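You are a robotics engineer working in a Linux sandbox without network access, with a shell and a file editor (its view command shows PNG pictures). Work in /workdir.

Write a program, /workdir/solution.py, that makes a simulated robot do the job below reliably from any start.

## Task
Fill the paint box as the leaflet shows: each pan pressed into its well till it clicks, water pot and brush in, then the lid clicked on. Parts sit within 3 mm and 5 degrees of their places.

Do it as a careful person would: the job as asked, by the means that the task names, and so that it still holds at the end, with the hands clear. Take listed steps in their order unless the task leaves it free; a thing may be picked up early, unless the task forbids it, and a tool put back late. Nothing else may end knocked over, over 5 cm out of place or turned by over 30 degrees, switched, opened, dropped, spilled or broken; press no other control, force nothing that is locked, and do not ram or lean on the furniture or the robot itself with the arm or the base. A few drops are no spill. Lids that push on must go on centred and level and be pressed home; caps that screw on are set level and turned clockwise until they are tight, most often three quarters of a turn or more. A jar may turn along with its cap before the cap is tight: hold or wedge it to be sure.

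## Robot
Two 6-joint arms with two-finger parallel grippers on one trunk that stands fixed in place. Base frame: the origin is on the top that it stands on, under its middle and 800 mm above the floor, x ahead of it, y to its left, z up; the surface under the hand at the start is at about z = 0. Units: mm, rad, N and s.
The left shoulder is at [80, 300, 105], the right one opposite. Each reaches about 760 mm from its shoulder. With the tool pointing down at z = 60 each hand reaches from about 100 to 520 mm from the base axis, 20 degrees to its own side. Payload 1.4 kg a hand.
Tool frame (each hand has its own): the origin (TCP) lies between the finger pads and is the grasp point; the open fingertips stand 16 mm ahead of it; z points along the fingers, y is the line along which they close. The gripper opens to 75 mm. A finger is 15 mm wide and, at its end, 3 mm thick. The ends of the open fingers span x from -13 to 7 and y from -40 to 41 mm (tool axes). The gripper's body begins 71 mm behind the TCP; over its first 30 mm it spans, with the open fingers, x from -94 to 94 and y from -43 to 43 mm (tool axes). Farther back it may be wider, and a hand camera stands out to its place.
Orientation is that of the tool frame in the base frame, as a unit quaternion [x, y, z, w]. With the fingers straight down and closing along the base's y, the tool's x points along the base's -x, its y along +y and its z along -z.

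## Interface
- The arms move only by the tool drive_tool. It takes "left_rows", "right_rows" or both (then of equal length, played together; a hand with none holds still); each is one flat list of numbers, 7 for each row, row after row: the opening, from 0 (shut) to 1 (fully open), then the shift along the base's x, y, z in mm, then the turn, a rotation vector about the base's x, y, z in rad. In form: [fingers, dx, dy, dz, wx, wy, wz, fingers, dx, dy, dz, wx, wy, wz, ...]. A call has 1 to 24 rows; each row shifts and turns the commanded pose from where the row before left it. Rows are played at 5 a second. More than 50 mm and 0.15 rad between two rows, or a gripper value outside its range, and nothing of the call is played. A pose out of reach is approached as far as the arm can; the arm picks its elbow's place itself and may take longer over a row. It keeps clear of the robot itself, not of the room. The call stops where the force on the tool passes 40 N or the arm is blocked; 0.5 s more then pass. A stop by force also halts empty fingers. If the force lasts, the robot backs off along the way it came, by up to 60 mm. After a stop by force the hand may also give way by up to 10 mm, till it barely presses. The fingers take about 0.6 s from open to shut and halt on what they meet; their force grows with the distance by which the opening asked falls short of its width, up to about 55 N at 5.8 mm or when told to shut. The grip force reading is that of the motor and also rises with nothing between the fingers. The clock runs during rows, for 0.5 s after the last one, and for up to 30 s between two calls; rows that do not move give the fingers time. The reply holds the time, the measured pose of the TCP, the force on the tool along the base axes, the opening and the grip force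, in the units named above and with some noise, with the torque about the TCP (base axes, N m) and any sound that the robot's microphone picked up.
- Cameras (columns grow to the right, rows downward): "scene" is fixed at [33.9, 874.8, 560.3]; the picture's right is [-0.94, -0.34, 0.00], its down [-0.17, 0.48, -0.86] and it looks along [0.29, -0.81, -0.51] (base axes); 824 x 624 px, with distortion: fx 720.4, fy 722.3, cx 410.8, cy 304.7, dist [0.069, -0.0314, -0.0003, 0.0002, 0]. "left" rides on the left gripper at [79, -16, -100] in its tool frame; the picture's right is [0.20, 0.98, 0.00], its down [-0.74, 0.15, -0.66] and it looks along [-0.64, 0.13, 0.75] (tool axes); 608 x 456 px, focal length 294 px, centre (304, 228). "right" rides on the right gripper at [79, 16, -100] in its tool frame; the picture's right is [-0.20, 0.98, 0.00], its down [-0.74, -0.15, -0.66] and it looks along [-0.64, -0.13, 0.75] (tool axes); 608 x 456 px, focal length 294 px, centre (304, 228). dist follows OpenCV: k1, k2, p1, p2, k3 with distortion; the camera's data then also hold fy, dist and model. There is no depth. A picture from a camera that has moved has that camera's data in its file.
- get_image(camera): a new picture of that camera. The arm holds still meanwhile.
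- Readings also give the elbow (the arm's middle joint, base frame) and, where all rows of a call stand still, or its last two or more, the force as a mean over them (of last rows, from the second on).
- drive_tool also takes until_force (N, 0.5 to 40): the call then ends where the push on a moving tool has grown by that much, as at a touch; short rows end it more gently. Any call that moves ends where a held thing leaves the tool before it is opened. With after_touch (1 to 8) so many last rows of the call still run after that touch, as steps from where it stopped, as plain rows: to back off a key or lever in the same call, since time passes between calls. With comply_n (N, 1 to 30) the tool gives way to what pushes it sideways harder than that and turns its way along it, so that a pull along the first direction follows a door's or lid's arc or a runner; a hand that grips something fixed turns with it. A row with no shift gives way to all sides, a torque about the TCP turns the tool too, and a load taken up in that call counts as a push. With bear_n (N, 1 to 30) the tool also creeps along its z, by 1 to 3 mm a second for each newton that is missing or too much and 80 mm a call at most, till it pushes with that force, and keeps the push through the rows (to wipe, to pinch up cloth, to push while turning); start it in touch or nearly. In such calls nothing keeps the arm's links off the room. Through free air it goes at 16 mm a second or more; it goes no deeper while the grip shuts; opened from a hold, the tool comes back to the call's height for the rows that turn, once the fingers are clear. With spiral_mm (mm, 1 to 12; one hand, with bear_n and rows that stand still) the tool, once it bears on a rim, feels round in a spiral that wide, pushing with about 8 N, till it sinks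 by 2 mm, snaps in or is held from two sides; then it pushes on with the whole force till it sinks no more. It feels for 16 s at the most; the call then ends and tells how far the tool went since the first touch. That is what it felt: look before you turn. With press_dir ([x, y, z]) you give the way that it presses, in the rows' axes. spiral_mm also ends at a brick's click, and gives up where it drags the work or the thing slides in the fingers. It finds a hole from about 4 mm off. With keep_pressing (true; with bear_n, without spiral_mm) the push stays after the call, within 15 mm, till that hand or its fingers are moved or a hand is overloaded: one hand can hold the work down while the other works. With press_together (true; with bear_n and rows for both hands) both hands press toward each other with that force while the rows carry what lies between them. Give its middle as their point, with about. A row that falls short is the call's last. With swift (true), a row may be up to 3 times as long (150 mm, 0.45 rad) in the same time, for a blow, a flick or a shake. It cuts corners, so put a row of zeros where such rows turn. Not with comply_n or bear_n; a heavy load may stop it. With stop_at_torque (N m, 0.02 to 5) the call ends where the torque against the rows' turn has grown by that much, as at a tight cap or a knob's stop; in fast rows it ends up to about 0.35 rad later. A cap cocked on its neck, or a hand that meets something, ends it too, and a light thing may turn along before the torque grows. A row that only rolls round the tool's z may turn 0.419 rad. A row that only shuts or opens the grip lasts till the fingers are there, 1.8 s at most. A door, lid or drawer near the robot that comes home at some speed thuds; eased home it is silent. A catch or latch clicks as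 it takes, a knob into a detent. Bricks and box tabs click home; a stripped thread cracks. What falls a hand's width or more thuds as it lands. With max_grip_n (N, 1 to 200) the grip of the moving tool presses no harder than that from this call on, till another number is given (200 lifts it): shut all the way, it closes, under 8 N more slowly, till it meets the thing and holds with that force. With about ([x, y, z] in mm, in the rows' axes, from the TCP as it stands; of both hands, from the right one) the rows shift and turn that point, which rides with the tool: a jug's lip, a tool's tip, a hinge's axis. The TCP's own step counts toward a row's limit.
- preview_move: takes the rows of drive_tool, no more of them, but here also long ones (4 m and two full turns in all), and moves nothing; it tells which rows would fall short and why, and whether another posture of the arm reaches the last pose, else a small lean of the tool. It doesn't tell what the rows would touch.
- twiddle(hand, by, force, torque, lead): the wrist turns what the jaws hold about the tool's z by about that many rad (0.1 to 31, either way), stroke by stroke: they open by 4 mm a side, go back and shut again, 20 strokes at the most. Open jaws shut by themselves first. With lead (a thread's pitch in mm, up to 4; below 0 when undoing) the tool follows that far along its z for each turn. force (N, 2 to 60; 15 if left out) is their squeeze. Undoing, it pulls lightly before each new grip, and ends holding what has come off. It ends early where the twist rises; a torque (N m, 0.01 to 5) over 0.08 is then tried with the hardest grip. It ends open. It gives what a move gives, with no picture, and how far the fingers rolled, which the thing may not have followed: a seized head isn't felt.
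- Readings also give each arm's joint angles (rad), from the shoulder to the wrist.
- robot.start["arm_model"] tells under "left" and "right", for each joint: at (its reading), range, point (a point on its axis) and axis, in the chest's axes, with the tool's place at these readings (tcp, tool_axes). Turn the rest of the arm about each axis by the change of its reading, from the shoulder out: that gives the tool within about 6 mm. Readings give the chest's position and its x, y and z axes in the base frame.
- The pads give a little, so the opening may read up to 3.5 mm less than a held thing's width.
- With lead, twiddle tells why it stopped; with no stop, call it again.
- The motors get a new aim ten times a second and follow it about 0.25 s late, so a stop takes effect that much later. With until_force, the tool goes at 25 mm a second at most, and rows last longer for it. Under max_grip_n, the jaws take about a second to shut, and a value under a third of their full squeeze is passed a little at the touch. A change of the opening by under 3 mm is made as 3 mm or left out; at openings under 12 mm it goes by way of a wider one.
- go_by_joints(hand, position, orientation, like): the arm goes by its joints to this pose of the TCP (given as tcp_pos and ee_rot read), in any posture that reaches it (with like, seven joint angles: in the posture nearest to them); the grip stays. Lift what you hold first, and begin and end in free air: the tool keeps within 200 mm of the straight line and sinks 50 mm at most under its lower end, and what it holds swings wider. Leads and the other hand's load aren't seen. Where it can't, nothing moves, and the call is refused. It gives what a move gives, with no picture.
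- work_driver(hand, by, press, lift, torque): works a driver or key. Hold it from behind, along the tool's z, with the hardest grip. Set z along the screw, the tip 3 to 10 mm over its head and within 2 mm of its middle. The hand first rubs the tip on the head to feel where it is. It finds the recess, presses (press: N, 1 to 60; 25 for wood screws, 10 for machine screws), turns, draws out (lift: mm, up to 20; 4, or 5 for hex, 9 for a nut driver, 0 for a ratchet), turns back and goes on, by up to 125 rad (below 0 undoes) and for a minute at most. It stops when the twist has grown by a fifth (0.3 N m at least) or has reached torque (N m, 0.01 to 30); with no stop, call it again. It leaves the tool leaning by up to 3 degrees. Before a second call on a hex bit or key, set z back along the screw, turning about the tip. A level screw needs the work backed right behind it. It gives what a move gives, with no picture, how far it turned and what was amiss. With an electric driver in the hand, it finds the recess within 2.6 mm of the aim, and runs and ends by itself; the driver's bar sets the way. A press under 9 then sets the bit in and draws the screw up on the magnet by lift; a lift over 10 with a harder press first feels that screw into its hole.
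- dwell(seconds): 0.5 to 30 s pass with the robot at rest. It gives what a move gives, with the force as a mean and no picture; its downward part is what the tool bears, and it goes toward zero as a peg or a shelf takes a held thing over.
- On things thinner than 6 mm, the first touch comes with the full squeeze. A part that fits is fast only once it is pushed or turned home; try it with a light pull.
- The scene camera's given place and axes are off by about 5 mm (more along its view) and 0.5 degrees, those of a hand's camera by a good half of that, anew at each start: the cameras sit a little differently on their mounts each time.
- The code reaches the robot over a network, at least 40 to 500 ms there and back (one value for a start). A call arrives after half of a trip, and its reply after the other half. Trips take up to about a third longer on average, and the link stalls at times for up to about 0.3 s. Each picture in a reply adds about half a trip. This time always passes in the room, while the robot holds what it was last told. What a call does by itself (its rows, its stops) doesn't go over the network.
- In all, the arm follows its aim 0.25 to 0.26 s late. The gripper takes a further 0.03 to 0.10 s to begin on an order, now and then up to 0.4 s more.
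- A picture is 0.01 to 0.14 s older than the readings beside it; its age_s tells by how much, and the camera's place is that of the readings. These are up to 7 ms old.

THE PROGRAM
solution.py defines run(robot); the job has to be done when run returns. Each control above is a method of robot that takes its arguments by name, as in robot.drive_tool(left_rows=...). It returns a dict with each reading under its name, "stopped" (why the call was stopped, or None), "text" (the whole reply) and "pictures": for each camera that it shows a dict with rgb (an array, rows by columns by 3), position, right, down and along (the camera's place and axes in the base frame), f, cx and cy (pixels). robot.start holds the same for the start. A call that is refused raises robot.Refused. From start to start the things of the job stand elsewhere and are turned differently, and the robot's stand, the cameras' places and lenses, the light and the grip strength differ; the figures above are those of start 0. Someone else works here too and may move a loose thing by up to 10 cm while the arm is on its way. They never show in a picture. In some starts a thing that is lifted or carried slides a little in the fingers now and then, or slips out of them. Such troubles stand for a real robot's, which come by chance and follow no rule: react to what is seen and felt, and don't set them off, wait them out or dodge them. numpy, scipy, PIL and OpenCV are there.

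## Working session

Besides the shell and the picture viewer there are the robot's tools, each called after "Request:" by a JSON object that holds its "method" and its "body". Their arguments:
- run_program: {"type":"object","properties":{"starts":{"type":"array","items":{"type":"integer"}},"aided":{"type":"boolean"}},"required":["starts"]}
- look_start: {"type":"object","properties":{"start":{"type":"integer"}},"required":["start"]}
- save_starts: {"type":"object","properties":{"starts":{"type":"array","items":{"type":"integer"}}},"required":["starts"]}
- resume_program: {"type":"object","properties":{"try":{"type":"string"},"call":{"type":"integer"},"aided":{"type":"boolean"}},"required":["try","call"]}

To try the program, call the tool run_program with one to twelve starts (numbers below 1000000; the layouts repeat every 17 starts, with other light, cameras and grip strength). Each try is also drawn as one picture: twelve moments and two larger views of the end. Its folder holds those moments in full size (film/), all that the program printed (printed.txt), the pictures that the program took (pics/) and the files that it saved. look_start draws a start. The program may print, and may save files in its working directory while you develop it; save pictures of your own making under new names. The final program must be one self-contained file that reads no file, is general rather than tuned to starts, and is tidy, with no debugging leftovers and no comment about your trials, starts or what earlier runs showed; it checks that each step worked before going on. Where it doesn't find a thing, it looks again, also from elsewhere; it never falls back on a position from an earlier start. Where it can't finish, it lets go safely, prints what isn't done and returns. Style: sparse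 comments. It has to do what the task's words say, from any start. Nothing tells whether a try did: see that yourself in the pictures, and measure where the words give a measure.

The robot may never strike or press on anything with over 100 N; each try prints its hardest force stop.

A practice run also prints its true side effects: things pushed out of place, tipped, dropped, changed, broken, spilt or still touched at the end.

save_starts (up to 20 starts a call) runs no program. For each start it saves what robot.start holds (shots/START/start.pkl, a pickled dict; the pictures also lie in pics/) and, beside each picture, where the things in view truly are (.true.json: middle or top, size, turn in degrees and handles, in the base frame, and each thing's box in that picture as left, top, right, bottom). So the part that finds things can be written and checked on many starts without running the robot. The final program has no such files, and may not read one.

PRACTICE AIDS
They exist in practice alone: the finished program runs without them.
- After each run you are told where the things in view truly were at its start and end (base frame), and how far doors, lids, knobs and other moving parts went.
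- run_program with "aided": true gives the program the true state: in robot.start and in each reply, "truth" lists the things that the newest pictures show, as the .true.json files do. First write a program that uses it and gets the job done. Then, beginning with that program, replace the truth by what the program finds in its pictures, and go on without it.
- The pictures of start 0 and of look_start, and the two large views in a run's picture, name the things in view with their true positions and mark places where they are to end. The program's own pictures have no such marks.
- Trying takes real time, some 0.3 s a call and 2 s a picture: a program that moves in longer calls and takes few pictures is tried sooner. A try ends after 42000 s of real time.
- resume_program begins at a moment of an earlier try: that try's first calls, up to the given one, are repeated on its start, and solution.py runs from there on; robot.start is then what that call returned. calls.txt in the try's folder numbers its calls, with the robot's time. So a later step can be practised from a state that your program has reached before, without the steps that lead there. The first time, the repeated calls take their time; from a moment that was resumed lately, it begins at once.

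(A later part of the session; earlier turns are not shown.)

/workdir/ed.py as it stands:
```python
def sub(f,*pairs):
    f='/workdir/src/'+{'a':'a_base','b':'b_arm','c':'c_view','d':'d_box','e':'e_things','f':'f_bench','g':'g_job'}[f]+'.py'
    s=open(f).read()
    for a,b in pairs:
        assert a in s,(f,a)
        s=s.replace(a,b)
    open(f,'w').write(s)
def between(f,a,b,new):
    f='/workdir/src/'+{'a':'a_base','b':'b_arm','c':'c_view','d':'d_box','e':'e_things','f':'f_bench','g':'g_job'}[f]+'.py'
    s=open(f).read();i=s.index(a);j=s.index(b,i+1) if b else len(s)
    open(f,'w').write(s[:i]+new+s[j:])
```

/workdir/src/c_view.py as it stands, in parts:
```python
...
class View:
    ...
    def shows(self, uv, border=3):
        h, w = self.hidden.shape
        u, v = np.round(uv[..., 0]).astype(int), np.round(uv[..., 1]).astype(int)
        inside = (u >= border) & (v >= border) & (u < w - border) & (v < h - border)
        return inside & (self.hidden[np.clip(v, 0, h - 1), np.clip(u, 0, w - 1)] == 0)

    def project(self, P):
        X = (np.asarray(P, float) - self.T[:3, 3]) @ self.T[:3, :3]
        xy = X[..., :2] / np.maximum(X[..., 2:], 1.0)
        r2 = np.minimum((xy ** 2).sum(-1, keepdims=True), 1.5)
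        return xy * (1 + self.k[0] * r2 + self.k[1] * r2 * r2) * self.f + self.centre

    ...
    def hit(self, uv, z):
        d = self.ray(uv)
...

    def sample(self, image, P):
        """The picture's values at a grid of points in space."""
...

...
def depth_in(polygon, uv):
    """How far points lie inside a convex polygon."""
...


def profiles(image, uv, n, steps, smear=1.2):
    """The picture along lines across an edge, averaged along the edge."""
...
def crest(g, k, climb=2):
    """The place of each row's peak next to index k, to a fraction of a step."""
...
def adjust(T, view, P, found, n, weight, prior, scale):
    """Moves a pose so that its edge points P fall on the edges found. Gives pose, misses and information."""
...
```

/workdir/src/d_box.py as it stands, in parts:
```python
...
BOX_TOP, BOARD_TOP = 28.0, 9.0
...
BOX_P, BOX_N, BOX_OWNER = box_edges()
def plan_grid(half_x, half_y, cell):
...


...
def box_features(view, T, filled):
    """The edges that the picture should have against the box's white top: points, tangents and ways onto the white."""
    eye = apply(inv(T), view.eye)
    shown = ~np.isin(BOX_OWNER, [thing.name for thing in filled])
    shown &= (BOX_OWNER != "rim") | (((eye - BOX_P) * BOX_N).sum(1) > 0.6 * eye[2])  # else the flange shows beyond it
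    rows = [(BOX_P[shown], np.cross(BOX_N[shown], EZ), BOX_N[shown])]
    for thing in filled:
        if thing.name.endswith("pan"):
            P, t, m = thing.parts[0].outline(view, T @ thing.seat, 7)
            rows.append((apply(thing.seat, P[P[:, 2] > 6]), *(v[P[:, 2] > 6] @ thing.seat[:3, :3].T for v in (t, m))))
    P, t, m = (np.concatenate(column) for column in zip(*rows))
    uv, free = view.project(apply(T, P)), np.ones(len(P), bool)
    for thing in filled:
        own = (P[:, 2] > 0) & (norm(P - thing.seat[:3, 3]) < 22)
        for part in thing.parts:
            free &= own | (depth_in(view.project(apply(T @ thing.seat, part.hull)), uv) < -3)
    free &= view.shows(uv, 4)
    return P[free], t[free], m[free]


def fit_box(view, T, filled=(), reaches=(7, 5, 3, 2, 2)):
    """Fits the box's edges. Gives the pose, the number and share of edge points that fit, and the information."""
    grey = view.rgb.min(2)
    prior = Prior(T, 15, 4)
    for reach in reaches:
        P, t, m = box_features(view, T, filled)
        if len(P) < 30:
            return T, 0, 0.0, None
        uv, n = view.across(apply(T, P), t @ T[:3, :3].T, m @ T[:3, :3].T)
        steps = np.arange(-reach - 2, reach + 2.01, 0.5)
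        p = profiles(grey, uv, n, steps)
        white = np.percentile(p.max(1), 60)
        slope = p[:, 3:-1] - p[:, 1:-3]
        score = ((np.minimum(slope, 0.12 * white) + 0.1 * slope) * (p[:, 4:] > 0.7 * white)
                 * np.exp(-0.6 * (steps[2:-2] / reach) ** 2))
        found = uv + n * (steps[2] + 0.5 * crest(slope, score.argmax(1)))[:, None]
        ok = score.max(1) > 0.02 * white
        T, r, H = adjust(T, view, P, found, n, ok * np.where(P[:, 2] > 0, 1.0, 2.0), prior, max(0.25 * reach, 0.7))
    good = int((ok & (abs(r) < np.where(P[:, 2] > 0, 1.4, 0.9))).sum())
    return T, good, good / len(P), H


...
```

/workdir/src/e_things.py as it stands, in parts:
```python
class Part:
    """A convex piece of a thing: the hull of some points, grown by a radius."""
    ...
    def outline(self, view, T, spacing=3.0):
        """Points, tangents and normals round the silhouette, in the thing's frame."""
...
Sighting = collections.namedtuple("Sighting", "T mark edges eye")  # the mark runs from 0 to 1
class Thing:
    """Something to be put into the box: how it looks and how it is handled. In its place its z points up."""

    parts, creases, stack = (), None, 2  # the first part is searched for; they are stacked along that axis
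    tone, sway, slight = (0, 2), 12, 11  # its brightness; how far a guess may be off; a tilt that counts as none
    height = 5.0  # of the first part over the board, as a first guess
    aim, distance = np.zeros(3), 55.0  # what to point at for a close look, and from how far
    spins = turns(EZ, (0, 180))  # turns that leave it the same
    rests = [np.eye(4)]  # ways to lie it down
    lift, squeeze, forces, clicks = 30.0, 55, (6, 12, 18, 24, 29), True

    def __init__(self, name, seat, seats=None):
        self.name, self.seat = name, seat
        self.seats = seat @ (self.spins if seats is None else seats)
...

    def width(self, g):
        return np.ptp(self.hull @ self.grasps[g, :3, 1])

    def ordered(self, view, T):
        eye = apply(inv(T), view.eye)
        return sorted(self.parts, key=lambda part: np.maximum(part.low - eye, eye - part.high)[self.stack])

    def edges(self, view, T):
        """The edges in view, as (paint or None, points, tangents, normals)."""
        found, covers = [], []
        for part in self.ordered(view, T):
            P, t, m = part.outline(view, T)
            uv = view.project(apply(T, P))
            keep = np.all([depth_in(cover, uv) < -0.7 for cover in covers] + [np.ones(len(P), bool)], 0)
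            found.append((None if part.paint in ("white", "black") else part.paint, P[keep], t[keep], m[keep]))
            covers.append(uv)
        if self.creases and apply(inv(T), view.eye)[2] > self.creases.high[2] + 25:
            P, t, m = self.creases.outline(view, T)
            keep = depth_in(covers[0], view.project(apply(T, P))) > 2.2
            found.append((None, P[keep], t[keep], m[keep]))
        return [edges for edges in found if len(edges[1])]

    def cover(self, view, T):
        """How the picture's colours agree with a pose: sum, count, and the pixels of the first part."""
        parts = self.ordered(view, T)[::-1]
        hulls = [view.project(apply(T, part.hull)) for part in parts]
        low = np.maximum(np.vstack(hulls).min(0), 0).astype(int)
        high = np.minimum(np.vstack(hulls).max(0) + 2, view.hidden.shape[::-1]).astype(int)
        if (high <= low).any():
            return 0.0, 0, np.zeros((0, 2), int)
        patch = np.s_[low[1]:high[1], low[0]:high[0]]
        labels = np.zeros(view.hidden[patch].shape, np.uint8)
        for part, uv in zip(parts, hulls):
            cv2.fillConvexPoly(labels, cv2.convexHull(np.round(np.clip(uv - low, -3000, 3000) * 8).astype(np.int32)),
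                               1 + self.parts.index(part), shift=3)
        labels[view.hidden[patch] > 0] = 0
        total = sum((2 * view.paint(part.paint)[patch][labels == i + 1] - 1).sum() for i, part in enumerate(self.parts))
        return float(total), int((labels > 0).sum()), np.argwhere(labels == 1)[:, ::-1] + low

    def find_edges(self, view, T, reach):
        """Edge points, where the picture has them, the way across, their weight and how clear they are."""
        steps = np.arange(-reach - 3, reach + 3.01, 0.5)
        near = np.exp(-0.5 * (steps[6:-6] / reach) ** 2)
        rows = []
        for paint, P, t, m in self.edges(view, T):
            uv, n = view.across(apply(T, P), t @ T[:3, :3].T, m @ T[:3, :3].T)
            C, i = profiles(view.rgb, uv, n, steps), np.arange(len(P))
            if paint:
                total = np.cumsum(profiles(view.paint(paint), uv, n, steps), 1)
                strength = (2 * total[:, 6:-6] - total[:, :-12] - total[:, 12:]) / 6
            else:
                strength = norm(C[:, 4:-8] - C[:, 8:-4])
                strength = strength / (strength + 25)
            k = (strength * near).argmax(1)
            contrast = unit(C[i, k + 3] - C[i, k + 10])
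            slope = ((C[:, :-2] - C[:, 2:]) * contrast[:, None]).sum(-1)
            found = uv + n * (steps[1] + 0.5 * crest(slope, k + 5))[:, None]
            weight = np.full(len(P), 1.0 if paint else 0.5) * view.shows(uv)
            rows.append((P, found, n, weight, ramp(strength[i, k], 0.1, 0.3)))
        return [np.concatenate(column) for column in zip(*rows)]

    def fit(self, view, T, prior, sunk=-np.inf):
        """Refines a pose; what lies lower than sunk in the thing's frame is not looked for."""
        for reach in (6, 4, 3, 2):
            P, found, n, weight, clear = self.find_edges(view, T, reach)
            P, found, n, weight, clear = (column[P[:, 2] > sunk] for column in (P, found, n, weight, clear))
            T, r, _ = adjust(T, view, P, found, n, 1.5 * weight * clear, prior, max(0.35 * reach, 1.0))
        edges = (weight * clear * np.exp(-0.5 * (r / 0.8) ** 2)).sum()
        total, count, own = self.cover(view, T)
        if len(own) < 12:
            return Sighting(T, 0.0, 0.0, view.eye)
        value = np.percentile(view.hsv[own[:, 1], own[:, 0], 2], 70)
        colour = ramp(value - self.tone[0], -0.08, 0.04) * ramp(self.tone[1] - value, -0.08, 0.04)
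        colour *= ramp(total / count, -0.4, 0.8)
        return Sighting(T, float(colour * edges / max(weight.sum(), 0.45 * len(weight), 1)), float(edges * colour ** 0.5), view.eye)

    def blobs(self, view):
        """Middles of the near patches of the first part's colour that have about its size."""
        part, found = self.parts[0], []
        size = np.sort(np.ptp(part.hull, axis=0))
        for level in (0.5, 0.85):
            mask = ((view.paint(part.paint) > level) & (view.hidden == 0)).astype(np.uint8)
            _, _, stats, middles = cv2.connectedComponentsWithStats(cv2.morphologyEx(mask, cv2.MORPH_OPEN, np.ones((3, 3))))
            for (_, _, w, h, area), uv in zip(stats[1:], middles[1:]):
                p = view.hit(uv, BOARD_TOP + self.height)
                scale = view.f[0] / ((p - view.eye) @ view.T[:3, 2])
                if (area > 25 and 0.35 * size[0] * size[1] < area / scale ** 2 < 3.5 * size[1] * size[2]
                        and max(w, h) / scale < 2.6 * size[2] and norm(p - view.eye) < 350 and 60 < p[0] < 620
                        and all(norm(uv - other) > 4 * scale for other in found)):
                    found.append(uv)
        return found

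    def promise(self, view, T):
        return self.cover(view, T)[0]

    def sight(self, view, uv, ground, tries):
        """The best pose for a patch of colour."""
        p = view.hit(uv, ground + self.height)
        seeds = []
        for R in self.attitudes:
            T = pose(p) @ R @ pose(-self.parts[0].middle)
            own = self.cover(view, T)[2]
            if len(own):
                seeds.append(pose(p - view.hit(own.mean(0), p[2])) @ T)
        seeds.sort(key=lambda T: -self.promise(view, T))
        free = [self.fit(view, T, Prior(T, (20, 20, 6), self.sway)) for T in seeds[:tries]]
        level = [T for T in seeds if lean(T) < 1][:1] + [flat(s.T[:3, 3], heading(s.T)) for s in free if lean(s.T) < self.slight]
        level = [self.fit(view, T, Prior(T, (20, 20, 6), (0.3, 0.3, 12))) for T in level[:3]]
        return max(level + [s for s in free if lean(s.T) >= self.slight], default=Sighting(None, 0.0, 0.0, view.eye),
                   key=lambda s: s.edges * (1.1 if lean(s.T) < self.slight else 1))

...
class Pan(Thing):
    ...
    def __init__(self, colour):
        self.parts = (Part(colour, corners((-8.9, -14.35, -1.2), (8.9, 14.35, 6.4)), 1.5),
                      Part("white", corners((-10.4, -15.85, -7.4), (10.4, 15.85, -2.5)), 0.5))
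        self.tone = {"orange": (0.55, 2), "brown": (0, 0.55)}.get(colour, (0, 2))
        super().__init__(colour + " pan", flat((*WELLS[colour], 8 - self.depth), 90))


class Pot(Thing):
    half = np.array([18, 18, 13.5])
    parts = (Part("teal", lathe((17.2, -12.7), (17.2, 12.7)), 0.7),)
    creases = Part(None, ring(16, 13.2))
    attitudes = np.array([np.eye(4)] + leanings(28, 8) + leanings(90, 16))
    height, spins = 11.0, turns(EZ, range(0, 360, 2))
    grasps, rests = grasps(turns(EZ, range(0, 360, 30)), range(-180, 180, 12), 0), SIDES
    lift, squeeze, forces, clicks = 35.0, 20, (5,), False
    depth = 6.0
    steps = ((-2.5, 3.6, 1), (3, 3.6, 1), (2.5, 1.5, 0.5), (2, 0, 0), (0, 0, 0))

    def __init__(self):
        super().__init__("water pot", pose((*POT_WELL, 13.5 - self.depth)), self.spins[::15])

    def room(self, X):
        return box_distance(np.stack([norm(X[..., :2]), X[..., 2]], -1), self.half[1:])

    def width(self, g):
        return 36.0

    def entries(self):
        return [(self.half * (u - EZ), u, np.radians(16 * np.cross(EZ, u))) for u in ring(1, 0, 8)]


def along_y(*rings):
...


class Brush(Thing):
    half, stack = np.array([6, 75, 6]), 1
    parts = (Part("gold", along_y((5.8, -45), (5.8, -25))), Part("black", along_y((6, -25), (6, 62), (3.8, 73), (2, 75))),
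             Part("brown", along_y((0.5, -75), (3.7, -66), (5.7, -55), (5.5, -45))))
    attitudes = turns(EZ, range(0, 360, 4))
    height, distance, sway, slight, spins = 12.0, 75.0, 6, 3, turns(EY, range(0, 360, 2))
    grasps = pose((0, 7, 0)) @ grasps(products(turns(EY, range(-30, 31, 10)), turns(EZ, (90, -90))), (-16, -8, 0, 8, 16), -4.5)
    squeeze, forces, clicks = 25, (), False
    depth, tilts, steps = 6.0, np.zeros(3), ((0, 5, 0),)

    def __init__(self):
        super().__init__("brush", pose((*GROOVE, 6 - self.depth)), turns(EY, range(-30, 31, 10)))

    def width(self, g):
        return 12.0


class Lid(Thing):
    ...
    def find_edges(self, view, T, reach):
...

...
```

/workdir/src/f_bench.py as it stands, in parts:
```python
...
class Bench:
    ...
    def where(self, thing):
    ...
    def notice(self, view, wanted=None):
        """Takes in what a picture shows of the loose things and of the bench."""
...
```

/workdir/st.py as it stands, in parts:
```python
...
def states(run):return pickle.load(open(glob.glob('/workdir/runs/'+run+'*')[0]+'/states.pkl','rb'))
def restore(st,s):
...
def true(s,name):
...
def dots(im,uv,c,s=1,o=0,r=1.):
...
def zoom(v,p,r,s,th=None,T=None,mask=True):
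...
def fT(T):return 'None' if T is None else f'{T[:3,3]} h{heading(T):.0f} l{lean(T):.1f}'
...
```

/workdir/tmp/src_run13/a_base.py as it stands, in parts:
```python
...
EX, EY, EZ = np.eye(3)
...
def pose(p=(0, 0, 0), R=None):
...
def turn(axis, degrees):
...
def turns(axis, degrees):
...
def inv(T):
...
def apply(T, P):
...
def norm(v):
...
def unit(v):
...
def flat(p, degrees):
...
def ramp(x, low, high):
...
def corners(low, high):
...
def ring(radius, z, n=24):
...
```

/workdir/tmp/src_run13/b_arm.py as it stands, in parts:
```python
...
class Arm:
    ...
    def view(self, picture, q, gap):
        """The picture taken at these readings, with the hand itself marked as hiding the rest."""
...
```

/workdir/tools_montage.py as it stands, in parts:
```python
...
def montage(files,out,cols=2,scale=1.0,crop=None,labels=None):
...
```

View /workdir/tmp/m.png

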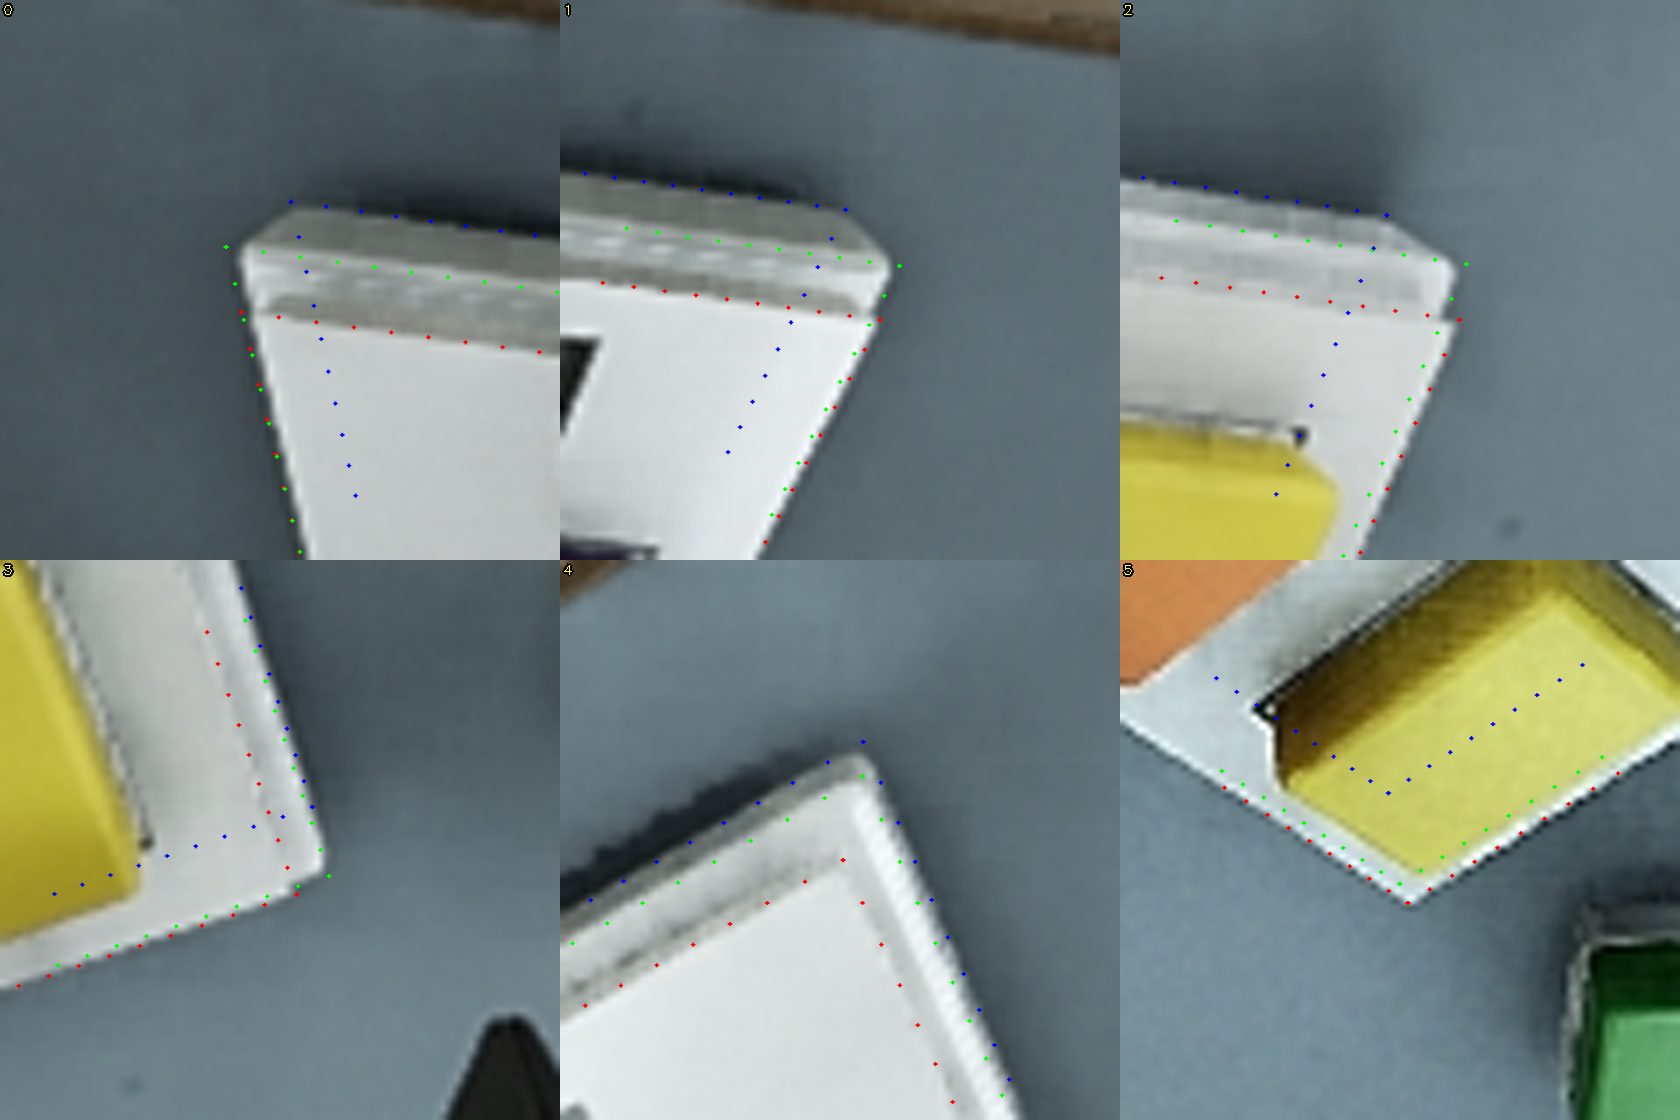

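```bash
cd /workdir && python - <<'E'
from ed import *
sub('d',('''    shown &= (BOX_OWNER != "rim") | (((eye - BOX_P) * BOX_N).sum(1) > 0.6 * eye[2])  # else the flange shows beyond it
    rows = [(BOX_P[shown], np.cross(BOX_N[shown], EZ), BOX_N[shown])]
''','''    P, m, rim = BOX_P[shown], BOX_N[shown], BOX_OWNER[shown] == "rim"
    slant = ((eye - P) * m).sum(1) / eye[2]
    P[rim & (slant < 0.45)] -= 3 * m[rim & (slant < 0.45)] + 6 * EZ  # there the ledge for the lid shows beyond the top
    P[rim & (slant < -0.03), 2] = BOARD_TOP - BOX_TOP
    rows = [(P, np.cross(m, EZ), m)]
'''),
('''* (p[:, 4:] > 0.7 * white)
''','''* (p[:, 4:] > np.where(P[:, 2:] < -9, 0.25, 0.7) * white)
'''),
('ok * np.where(P[:, 2] > 0, 1.0, 2.0)','ok * np.where(P[:, 2] == 0, 2.0, 1.0)'),
('np.where(P[:, 2] > 0, 1.4, 0.9)','np.where(P[:, 2] == 0, 0.9, 1.4)'))
sub('e',('corners((-8.9, -14.35, -1.2), (8.9, 14.35, 6.4)), 1.5)','corners((-9.05, -14.5, -1.2), (9.05, 14.5, 6.5)), 1.5)'))
E
python t26.py | awk 'NR%2==0' | cut -c1-150
```

```text
58 l yellow pan 284 0.94 [ 1.5 -0.2  0.1 -0.3 -0.4  0.2] [ 1.5 -0.2  0.1 -0.2 -0.2 -0. ] [0.2 0.3 0.3 0.4 0.4 0.1]
73 l None 382 0.94 [ 0.   0.9 -1.4  0.   0.3  0.2] [-0.   0.8 -1.2  0.1  0.2  0.2] [0.1 0.2 0.3 0.1 0.3 0.1]
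108 r orange pan 283 0.97 [-2.7  2.2  0.3  0.3  0.3 -0.1] [-1.3  1.6  0.2  0.2  0.2 -0. ] [0.2 0.2 0.3 0.2 0.3 0.1]
116 r orange pan 276 0.9 [-1.6  1.7  0.1  0.1  0.3  0.1] [-1.   1.4  0.1  0.1  0.2  0.1] [0.1 0.2 0.2 0.1 0.2 0.1]
142 l red pan 285 0.87 [-1.  -1.2 -0.9 -0.3  0.3  0.2] [-1.  -0.9 -0.6 -0.2  0.2  0.2] [0.2 0.2 0.3 0.2 0.3 0.1]
148 l red pan 297 0.85 [-1.3 -1.3 -0.5 -0.  -0.  -0.1] [-1.3 -1.1 -0.4 -0.   0.  -0.1] [0.1 0.2 0.3 0.2 0.2 0.1]
178 l pink pan 358 0.98 [-2.5 -1.9 -0.8 -0.2  0.6 -0.2] [-2.4 -1.8 -0.8 -0.1  0.4 -0.2] [0.1 0.1 0.2 0.2 0.3 0.1]
200 r pink pan 232 0.94 [ 0.4  1.2 -1.1 -0.   0.8 -0.2] [ 0.6  0.8 -1.1  0.   0.4 -0.1] [0.2 0.1 0.3 0.2 0.3 0.1]
206 r pink pan 188 0.84 [-2.   1.8 -0.3  0.3  0.1  0.1] [-1.6  1.8 -0.2  0.2  0.1  0.1] [0.1 0.1 0.2 0.1 0.3 0.1]
233 l purple pan 155 0.89 [-0.2 -0.6  0.4 -0.1 -0.1 -0.5] [-0.1 -0.5  0.3 -0.  -0.  -0.4] [0.3 0.3 0.4 0.4 0.7 0.2]
239 l purple pan 127 0.77 [ 1.2 -1.1  0.3 -0.1 -0.1  0.2] [ 1.1 -1.   0.4 -0.2 -0.1  0.1] [0.3 0.3 0.5 0.5 0.7 0.3]
264 l blue pan 342 0.96 [-1.5 -3.  -0.5 -0.2 -0.1 -0.2] [-0.9 -3.4 -0.2 -0.2 -0.  -0.2] [0.2 0.1 0.3 0.2 0.2 0.1]
271 l blue pan 333 0.96 [ 0.6 -0.7 -0.4 -0.2 -0.2  0.2] [ 0.8 -0.9 -0.3 -0.2 -0.1  0.2] [0.1 0.2 0.2 0.2 0.2 0.1]
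290 l None 321 0.94 [ 0.9  0.7 -0.4 -0.1 -0.   0.4] [ 0.9  0.6 -0.4 -0.1  0.   0.4] [0.1 0.1 0.2 0.2 0.2 0.1]
296 l None 321 0.94 [ 0.3 -0.1 -0.3 -0.2  0.1  0.2] [ 0.3 -0.1 -0.3 -0.1  0.1  0.2] [0.1 0.1 0.2 0.2 0.2 0.1]
309 r blue pan 261 0.87 [ 2.1  0.9  2.1  0.2 -0.5 -0.2] [ 1.9  0.7  1.9  0.3 -0.3 -0.2] [0.1 0.1 0.3 0.3 0.4 0.1]
327 r None 258 0.96 [ 0.1 -1.4  1.1 -0.2  0.5 -0.1] [ 0.2 -1.1  0.7 -0.1  0.2 -0.1] [0.2 0.1 0.4 0.2 0.3 0.2]
343 l green pan 201 0.81 [-0.5 -1.1  1.1 -0.   0.1 -0.1] [-0.6 -0.9  1.  -0.1 -0.  -0.1] [0.1 0.3 0.3 0.2 0.4 0.1]
362 l None 313 0.97 [-0.1  0.2  0.5 -0.4  0.2  0.1] [-0.1  0.1  0.4 -0.3  0.1  0.1] [0.1 0.2 0.3 0.2 0.3 0.1]
379 l brown pan 189 0.9 [-1.  -0.2  1.5  0.1  0.2 -0.3] [-1.  -0.4  1.2  0.   0.  -0.3] [0.1 0.2 0.4 0.3 0.5 0.2]
398 l None 277 0.94 [ 0.5  1.1  0.2 -0.   0.2  0.3] [ 0.5  1.1  0.2 -0.   0.1  0.3] [0.1 0.3 0.3 0.2 0.3 0.1]
454 l water pot 154 0.88 [-0.1 -0.   1.  -0.  -0.1  0.1] [-0.1 -0.1  0.9 -0.1 -0.1  0.1] [0.3 0.3 0.7 0.7 0.5 0.3]
471 l None 145 0.84 [-0.1  0.3 -0.7 -0.8  0.3  0. ] [-0.4  0.  -0.5 -0.2  0.1  0.3] [0.3 0.4 0.4 0.5 0.4 0.3]
579 r None 232 0.94 [ 0.  -0.8 -1.3 -0.8  0.6 -0.4] [ 0.1 -0.7 -1.4 -0.3  0.2 -0.3] [0.1 0.3 0.4 0.4 0.5 0.1]
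595 l brush 168 0.91 [-0.5 -0.8  1.2 -0.1  0.3 -0.4] [-0.5 -0.7  0.9 -0.1  0.  -0.3] [0.3 0.2 0.4 0.2 0.4 0.2]
602 l brush 144 0.94 [ 0.1  0.1  1.5 -0.   0.2 -0. ] [ 0.1  0.1  1.3 -0.   0.  -0. ] [0.2 0.2 0.4 0.3 0.3 0.2]
624 l brush 177 0.88 [-1.4 -0.7  1.3  0.   0.4 -0.4] [-1.4 -0.7  1.   0.   0.1 -0.4] [0.3 0.2 0.4 0.2 0.4 0.2]
635 l None 166 0.98 [ 0.6  0.2 -0.2 -0.2 -0.   0.2] [ 0.6  0.1 -0.2 -0.1 -0.   0.3] [0.3 0.2 0.4 0.3 0.5 0.2]
641 l None 166 0.98 [-0.4 -0.9 -0.3 -0.1 -0.  -0.2] [-0.4 -0.9 -0.2 -0.1  0.  -0.1] [0.3 0.2 0.4 0.3 0.5 0.2]
710 l None 164 0.98 [-0.6 -0.4 -0.4  0.1  0.1 -0.2] [-0.6 -0.4 -0.4  0.1  0.1 -0.2] [0.3 0.2 0.4 0.3 0.5 0.2]
718 l None 164 0.97 [ 0.  -0.8  0.  -0.2 -0.1 -0.1] [ 0.  -0.9  0.1 -0.1 -0.  -0.1] [0.3 0.2 0.4 0.3 0.5 0.2]
755 l None 164 0.98 [-0.8 -0.9 -0.2  0.1 -0.1 -0.4] [-0.8 -0.8 -0.2  0.1 -0.  -0.4] [0.3 0.2 0.4 0.3 0.5 0.2]
771 r lid 177 0.88 [ 0.   0.3  0.6  0.3 -0.5  0. ] [ 0.2  0.4  0.5  0.2 -0.2  0.1] [0.2 0.3 0.3 0.3 0.5 0.2]
792 r None 157 0.93 [-1.2 -2.5 -0.6  0.   0.3 -0.4] [-1.2 -2.4 -0.6 -0.1  0.2 -0.4] [0.4 0.4 0.4 0.4 0.6 0.3]
```

```bash
cd /workdir && cat > t29.py <<'E'
from st import *
st,S=states('013');o=[]
for n,ys in ((637,(68,-40,-66)),(585,(68,-40,-66)),(587,(68,-40,-66)),(602,(68,-40,-66))):
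    j,b,a,v=restore(st,S[n]);th=b.named['brush'];filled=[t for t in b.things if t.seated or (n==637 and t is th)]
    B,e,sh,H=fit_box(v,b.box,filled);W=B@inv(flat((285.2,50,28),0));t=true(S[n],'brush')
    T=W@pose(t['centre'])@turn(EX,t['tilt']-90);print(n,e,fT(T),fT(B))
    for y in ys:
        p=apply(T,(0,y,0));r=30;s=6;im=zoom(v,p,r,s,mask=False);u=np.round(v.project(p)).astype(int).clip(-200,800)-r
        for paint,P,_,_ in th.edges(v,T):dots(im,v.project(apply(T,P)),(0,0,255),s,u,1.5)
        o.append(im)
montage(o,'tmp/m.png',6,.85)
E
python t29.py
```

```text
637 152 [251.6  45.5  27.3] h1 l0.3 [298.8  48.1  27.4] h1 l0.3
585 69 [422.7  51.4  18.7] h1 l2.2 [298.2  49.7  28.3] h1 l2.2
587 121 [420.3  47.9  19.7] h0 l0.3 [295.5  47.5  24.1] h0 l0.3
602 147 [250.   48.7  42.7] h0 l3.0 [298.1  48.1  29.5] h0 l0.3
```

View /workdir/tmp/m.png

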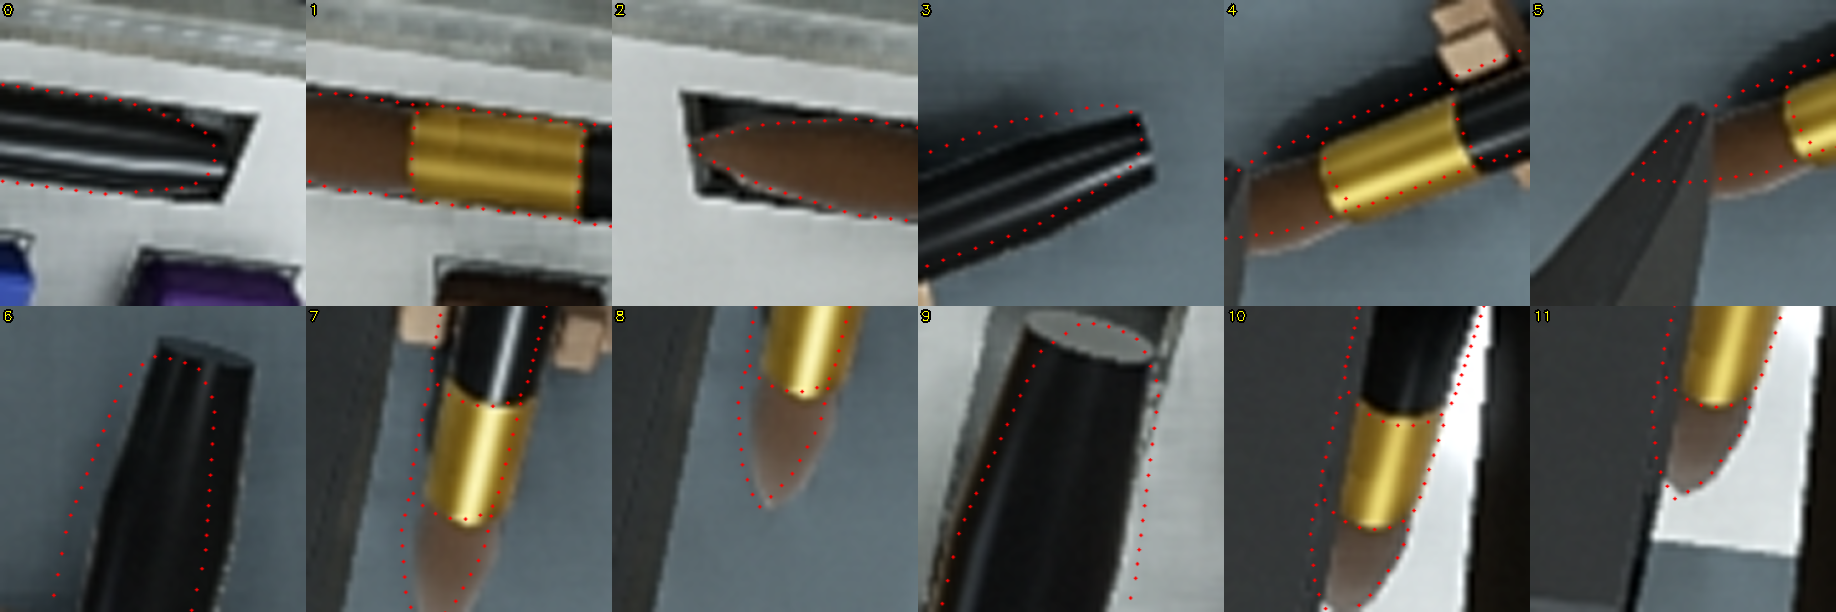

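```bash
cd /workdir && grep -n "slant" src/d_box.py && grep -n "9.05" src/e_things.py && grep -n "def sight_box" -A12 src/f_bench.py
```

```text
78:    slant = ((eye - P) * m).sum(1) / eye[2]
79:    P[rim & (slant < 0.45)] -= 3 * m[rim & (slant < 0.45)] + 6 * EZ  # there the ledge for the lid shows beyond the top
80:    P[rim & (slant < -0.03), 2] = BOARD_TOP - BOX_TOP
207:        self.parts = (Part(colour, corners((-9.05, -14.5, -1.2), (9.05, 14.5, 6.5)), 1.5),
127:    def sight_box(self, view, wide=False, also=None):
128-        """The box's pose as this picture shows it, or None."""
129-        filled = [thing for thing in self.things if thing.seated or thing is also]
130-        for spread in (50,) if wide else (0, 20, 110):
131-            guess = match_box(view, self.box, spread, range(-9, 10, 3), (0.93, 1, 1.07)) if spread else self.box
132-            T, edges, share, information = fit_box(view, guess, filled)
133-            if edges > 45 and share > 0.6:
134-                return self.calibration.add(view, T, information)
135-        return None
136-
137-    def notice(self, view, wanted=None):
138-        """Takes in what a picture shows of the loose things and of the bench."""
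139-        for thing in self.things:
```

```bash
cd /workdir && python - <<'E'
from ed import *
between('e','    def edges(self, view, T):','    def cover(','''    def edges(self, view, T):
        """The edges in view, as (the paint inside them, points, tangents, normals)."""
        found, covers = [], []
        for part in self.ordered(view, T):
            P, t, m = part.outline(view, T)
            uv = view.project(apply(T, P))
            keep = np.all([depth_in(cover, uv) < -0.7 for cover in covers] + [np.ones(len(P), bool)], 0)
            found.append((None if self.glossy or part.paint == "white" else part.paint, P[keep], t[keep], m[keep]))
            covers.append(uv)
        if self.faces(view, T):
            P, t, m = self.creases.outline(view, T)
            keep = depth_in(covers[0], view.project(apply(T, P))) > 2.2
            found.append((self.creases.paint, P[keep], t[keep], m[keep]))
        return [edges for edges in found if len(edges[1])]

    def faces(self, view, T):
        return self.creases is not None and apply(inv(T), view.eye)[2] > self.creases.high[2] + 25

''')
between('e','            if paint:\n','    def blobs(','''            strength = norm(C[:, 4:-8] - C[:, 8:-4])
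            strength = strength / (strength + 25)
            if paint == "black":
                light = np.log(C.max(-1) + 20)
                strength = np.maximum(np.tanh(1.5 * (light[:, 8:-4] - light[:, 4:-8])), 0.25 * strength)
            elif paint:
                total = np.cumsum(profiles(view.paint(paint), uv, n, steps), 1)
                strength = np.maximum((2 * total[:, 6:-6] - total[:, :-12] - total[:, 12:]) / 6, 0.45 * strength)
            k = (strength * near).argmax(1)
            contrast = unit(C[i, k + 3] - C[i, k + 10])
            slope = ((C[:, :-2] - C[:, 2:]) * contrast[:, None]).sum(-1)
            found = uv + n * (steps[1] + 0.5 * crest(slope, k + 5))[:, None]
            weight = np.full(len(P), 1.0 if paint else 0.5) * view.shows(uv)
            rows.append((P, found, n, weight, ramp(strength[i, k], 0.1, 0.3)))
        return [np.concatenate(column) for column in zip(*rows)]

    def fit(self, view, T, prior, sunk=-np.inf, shaded=False):
        """Refines a pose. What lies lower than sunk in the thing's frame is not looked for; in shade, colour counts less."""
        for reach in (6, 4, 3, 2):
            P, found, n, weight, clear = self.find_edges(view, T, reach)
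            P, found, n, weight, clear = (column[P[:, 2] > sunk] for column in (P, found, n, weight, clear))
            T, r, _ = adjust(T, view, P, found, n, 1.5 * weight * clear, prior, max(0.35 * reach, 1.0))
        edges = (weight * clear * np.exp(-0.5 * (r / 0.8) ** 2)).sum()
        total, count, own = self.cover(view, T)
        if len(own) < 12:
            return Sighting(T, 0.0, 0.0, view.eye)
        value = np.percentile(view.hsv[own[:, 1], own[:, 0], 2], 70)
        colour = ramp(value - self.tone[0], -0.08, 0.04) * ramp(self.tone[1] - value, -0.08, 0.04)
        colour *= ramp(total / count + 0.5 * self.glossy, -0.4, 0.8)
        colour = 0.8 + 0.2 * colour if shaded else colour
        return Sighting(T, float(colour * edges / max(weight.sum(), 0.45 * len(weight), 1)), float(edges * colour ** 0.5), view.eye)

''')
between('e','    def promise(self, view, T):\n        return self.cover','        free = [self.fit','''    def seed(self, view, T, p):
        """Centres a guess on a patch of colour. Gives how promising it is, and the guess."""
        own = self.cover(view, T)[2]
        T = pose(p - view.hit(own.mean(0), p[2])) @ T if len(own) else T
        return self.promise(view, T), T

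    def promise(self, view, T):
        return self.cover(view, T)[0]

    def sight(self, view, uv, ground, tries):
        """The best pose for a patch of colour."""
        p = view.hit(uv, ground + self.height)
        seeds = [self.seed(view, pose(p) @ R @ pose(-self.parts[0].middle), p) for R in self.attitudes]
        seeds = [T for _, T in sorted(seeds, key=lambda seed: -seed[0])]
''')
sub('e',('''    parts, creases, stack = (), None, 2  # the first part is searched for; they are stacked along that axis
''','''    parts, creases, stack = (), None, 2  # the first part is searched for; they are stacked along that axis
    glossy = False  # whether its sides mirror their surroundings
'''),
('''    creases = Part(None, ring(16, 13.2))
''','''    creases, glossy = Part("black", ring(16.1, 13.2, 40)), True
'''),
('''    def width(self, g):
        return 36.0
''','''    def width(self, g):
        return 36.0

    def seed(self, view, T, p):
        """Its mouth is dark within a bright rim."""
        _, T = super().seed(view, T, p)
        total, count, _ = self.cover(view, T)
        if not self.faces(view, T):
            return total / max(count, 1), T
        shifts = plan_grid(14, 14, 1).reshape(-1, 1, 3)
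        inside, rim = (view.sample(view.hsv, apply(T, ring(radius, 13.3)) + shifts)[..., 2] + 0.05 for radius in (14.6, 17))
        score = np.minimum(np.log(rim / inside), 0.6).mean(1)
        return 3 * score.max(), pose(shifts[score.argmax(), 0]) @ T
'''),
('along_y((6, -25), (6, 62), (3.8, 73), (2, 75))','along_y((6, -25), (6, 60), (3.7, 75))'),
('12.0, 75.0, 6, 3, turns(EY','12.0, 75.0, 3, 12, turns(EY'))
E
cat > t30.py <<'E'
from st import *
st,S=states('013');o=[];lab=[];name=sys.argv[1]
for n in map(int,sys.argv[2:]):
    j,b,a,v=restore(st,S[n]);th=b.named[name];t=true(S[n],name);th.leads=[];th.seated=False
    t0=time.time();b.notice(v,th);s=max(th.leads,key=worth,default=None)
    print(n,s and (fT(s.T),round(s.mark,2),round(s.edges)),t['centre'],t['tilt'],len(th.leads),round(time.time()-t0,1))
    if s:o.append(zoom(v,apply(s.T,th.aim),*((60,3) if name=='water pot' else (180,1)),th,s.T));lab.append(f'{n}')
montage(o,'tmp/m.png',5,labels=lab)
E
python t30.py "water pot" 400 402 405 407 409 438 441 471 473 475 477 479 512 514 524 526 532 534 560 581
```

```text
400 ('[225.6 229.3  23. ] h-2 l0.3', 0.79, 63) [215.0, 228.0, 23.0] 0 1 0.3
402 ('[227.1 231.7  13.6] h-6 l0.2', 0.68, 34) [215.0, 228.0, 23.0] 0 1 0.3
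405 ('[227.2 225.8  13. ] h-5 l0.2', 0.72, 35) [215.0, 228.0, 23.0] 0 1 0.3
407 ('[225.6 229.4  22.5] h-6 l0.3', 0.83, 71) [215.0, 228.0, 23.0] 0 1 0.3
409 ('[225.1 229.9  21.2] h2 l0.2', 0.74, 59) [215.0, 228.0, 23.0] 0 1 0.3
438 ('[226.5 227.7  21.8] h-9 l0.2', 0.83, 78) [215.0, 228.0, 23.0] 0 1 0.3
441 ('[226.  229.4  21. ] h3 l0.1', 0.75, 64) [215.0, 228.0, 23.0] 0 1 0.3
471 ('[313.  -27.   38.8] h-6 l0.2', 0.61, 46) [299.0, -26.0, 37.0] 7 1 0.7
473 ('[312.4 -26.2  38.6] h4 l0.1', 0.56, 48) [299.0, -26.0, 37.0] 7 1 0.4
475 ('[312.  -28.7  38.6] h-6 l0.2', 0.62, 48) [299.0, -26.0, 37.0] 7 1 0.7
477 ('[314.7 -28.   38. ] h1 l0.1', 0.58, 31) [299.0, -26.0, 37.0] 7 1 0.5
479 ('[314.1 -31.6  32.7] h-4 l0.1', 0.68, 35) [299.0, -26.0, 37.0] 7 1 0.6
512 ('[314.6 -26.6  31.5] h6 l0.1', 0.7, 36) [299.0, -26.0, 37.0] 7 1 0.4
514 ('[314.6 -27.   34.8] h3 l0.1', 0.71, 37) [299.0, -26.0, 37.0] 7 1 0.4
524 ('[310.9 -25.   37.8] h-1 l11.2', 0.71, 51) [299.0, -26.0, 37.0] 7 1 0.4
526 ('[311.8 -34.2  42.6] h-1 l108.1', 0.3, 18) [299.0, -26.0, 37.0] 7 1 0.4
532 ('[311.1 -24.9  37.7] h-3 l12.2', 0.73, 53) [299.0, -26.0, 37.0] 7 1 0.4
534 ('[311.2 -32.1  42.9] h-9 l11.1', 0.56, 31) [299.0, -26.0, 37.0] 7 1 0.4
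560 ('[311.8 -26.2  38. ] h-2 l0.1', 0.7, 71) [299.0, -26.0, 37.0] 7 1 0.5
581 ('[313.1 -26.7  36.8] h1 l0.3', 0.7, 49) [299.0, -26.0, 37.0] 7 1 0.4
```

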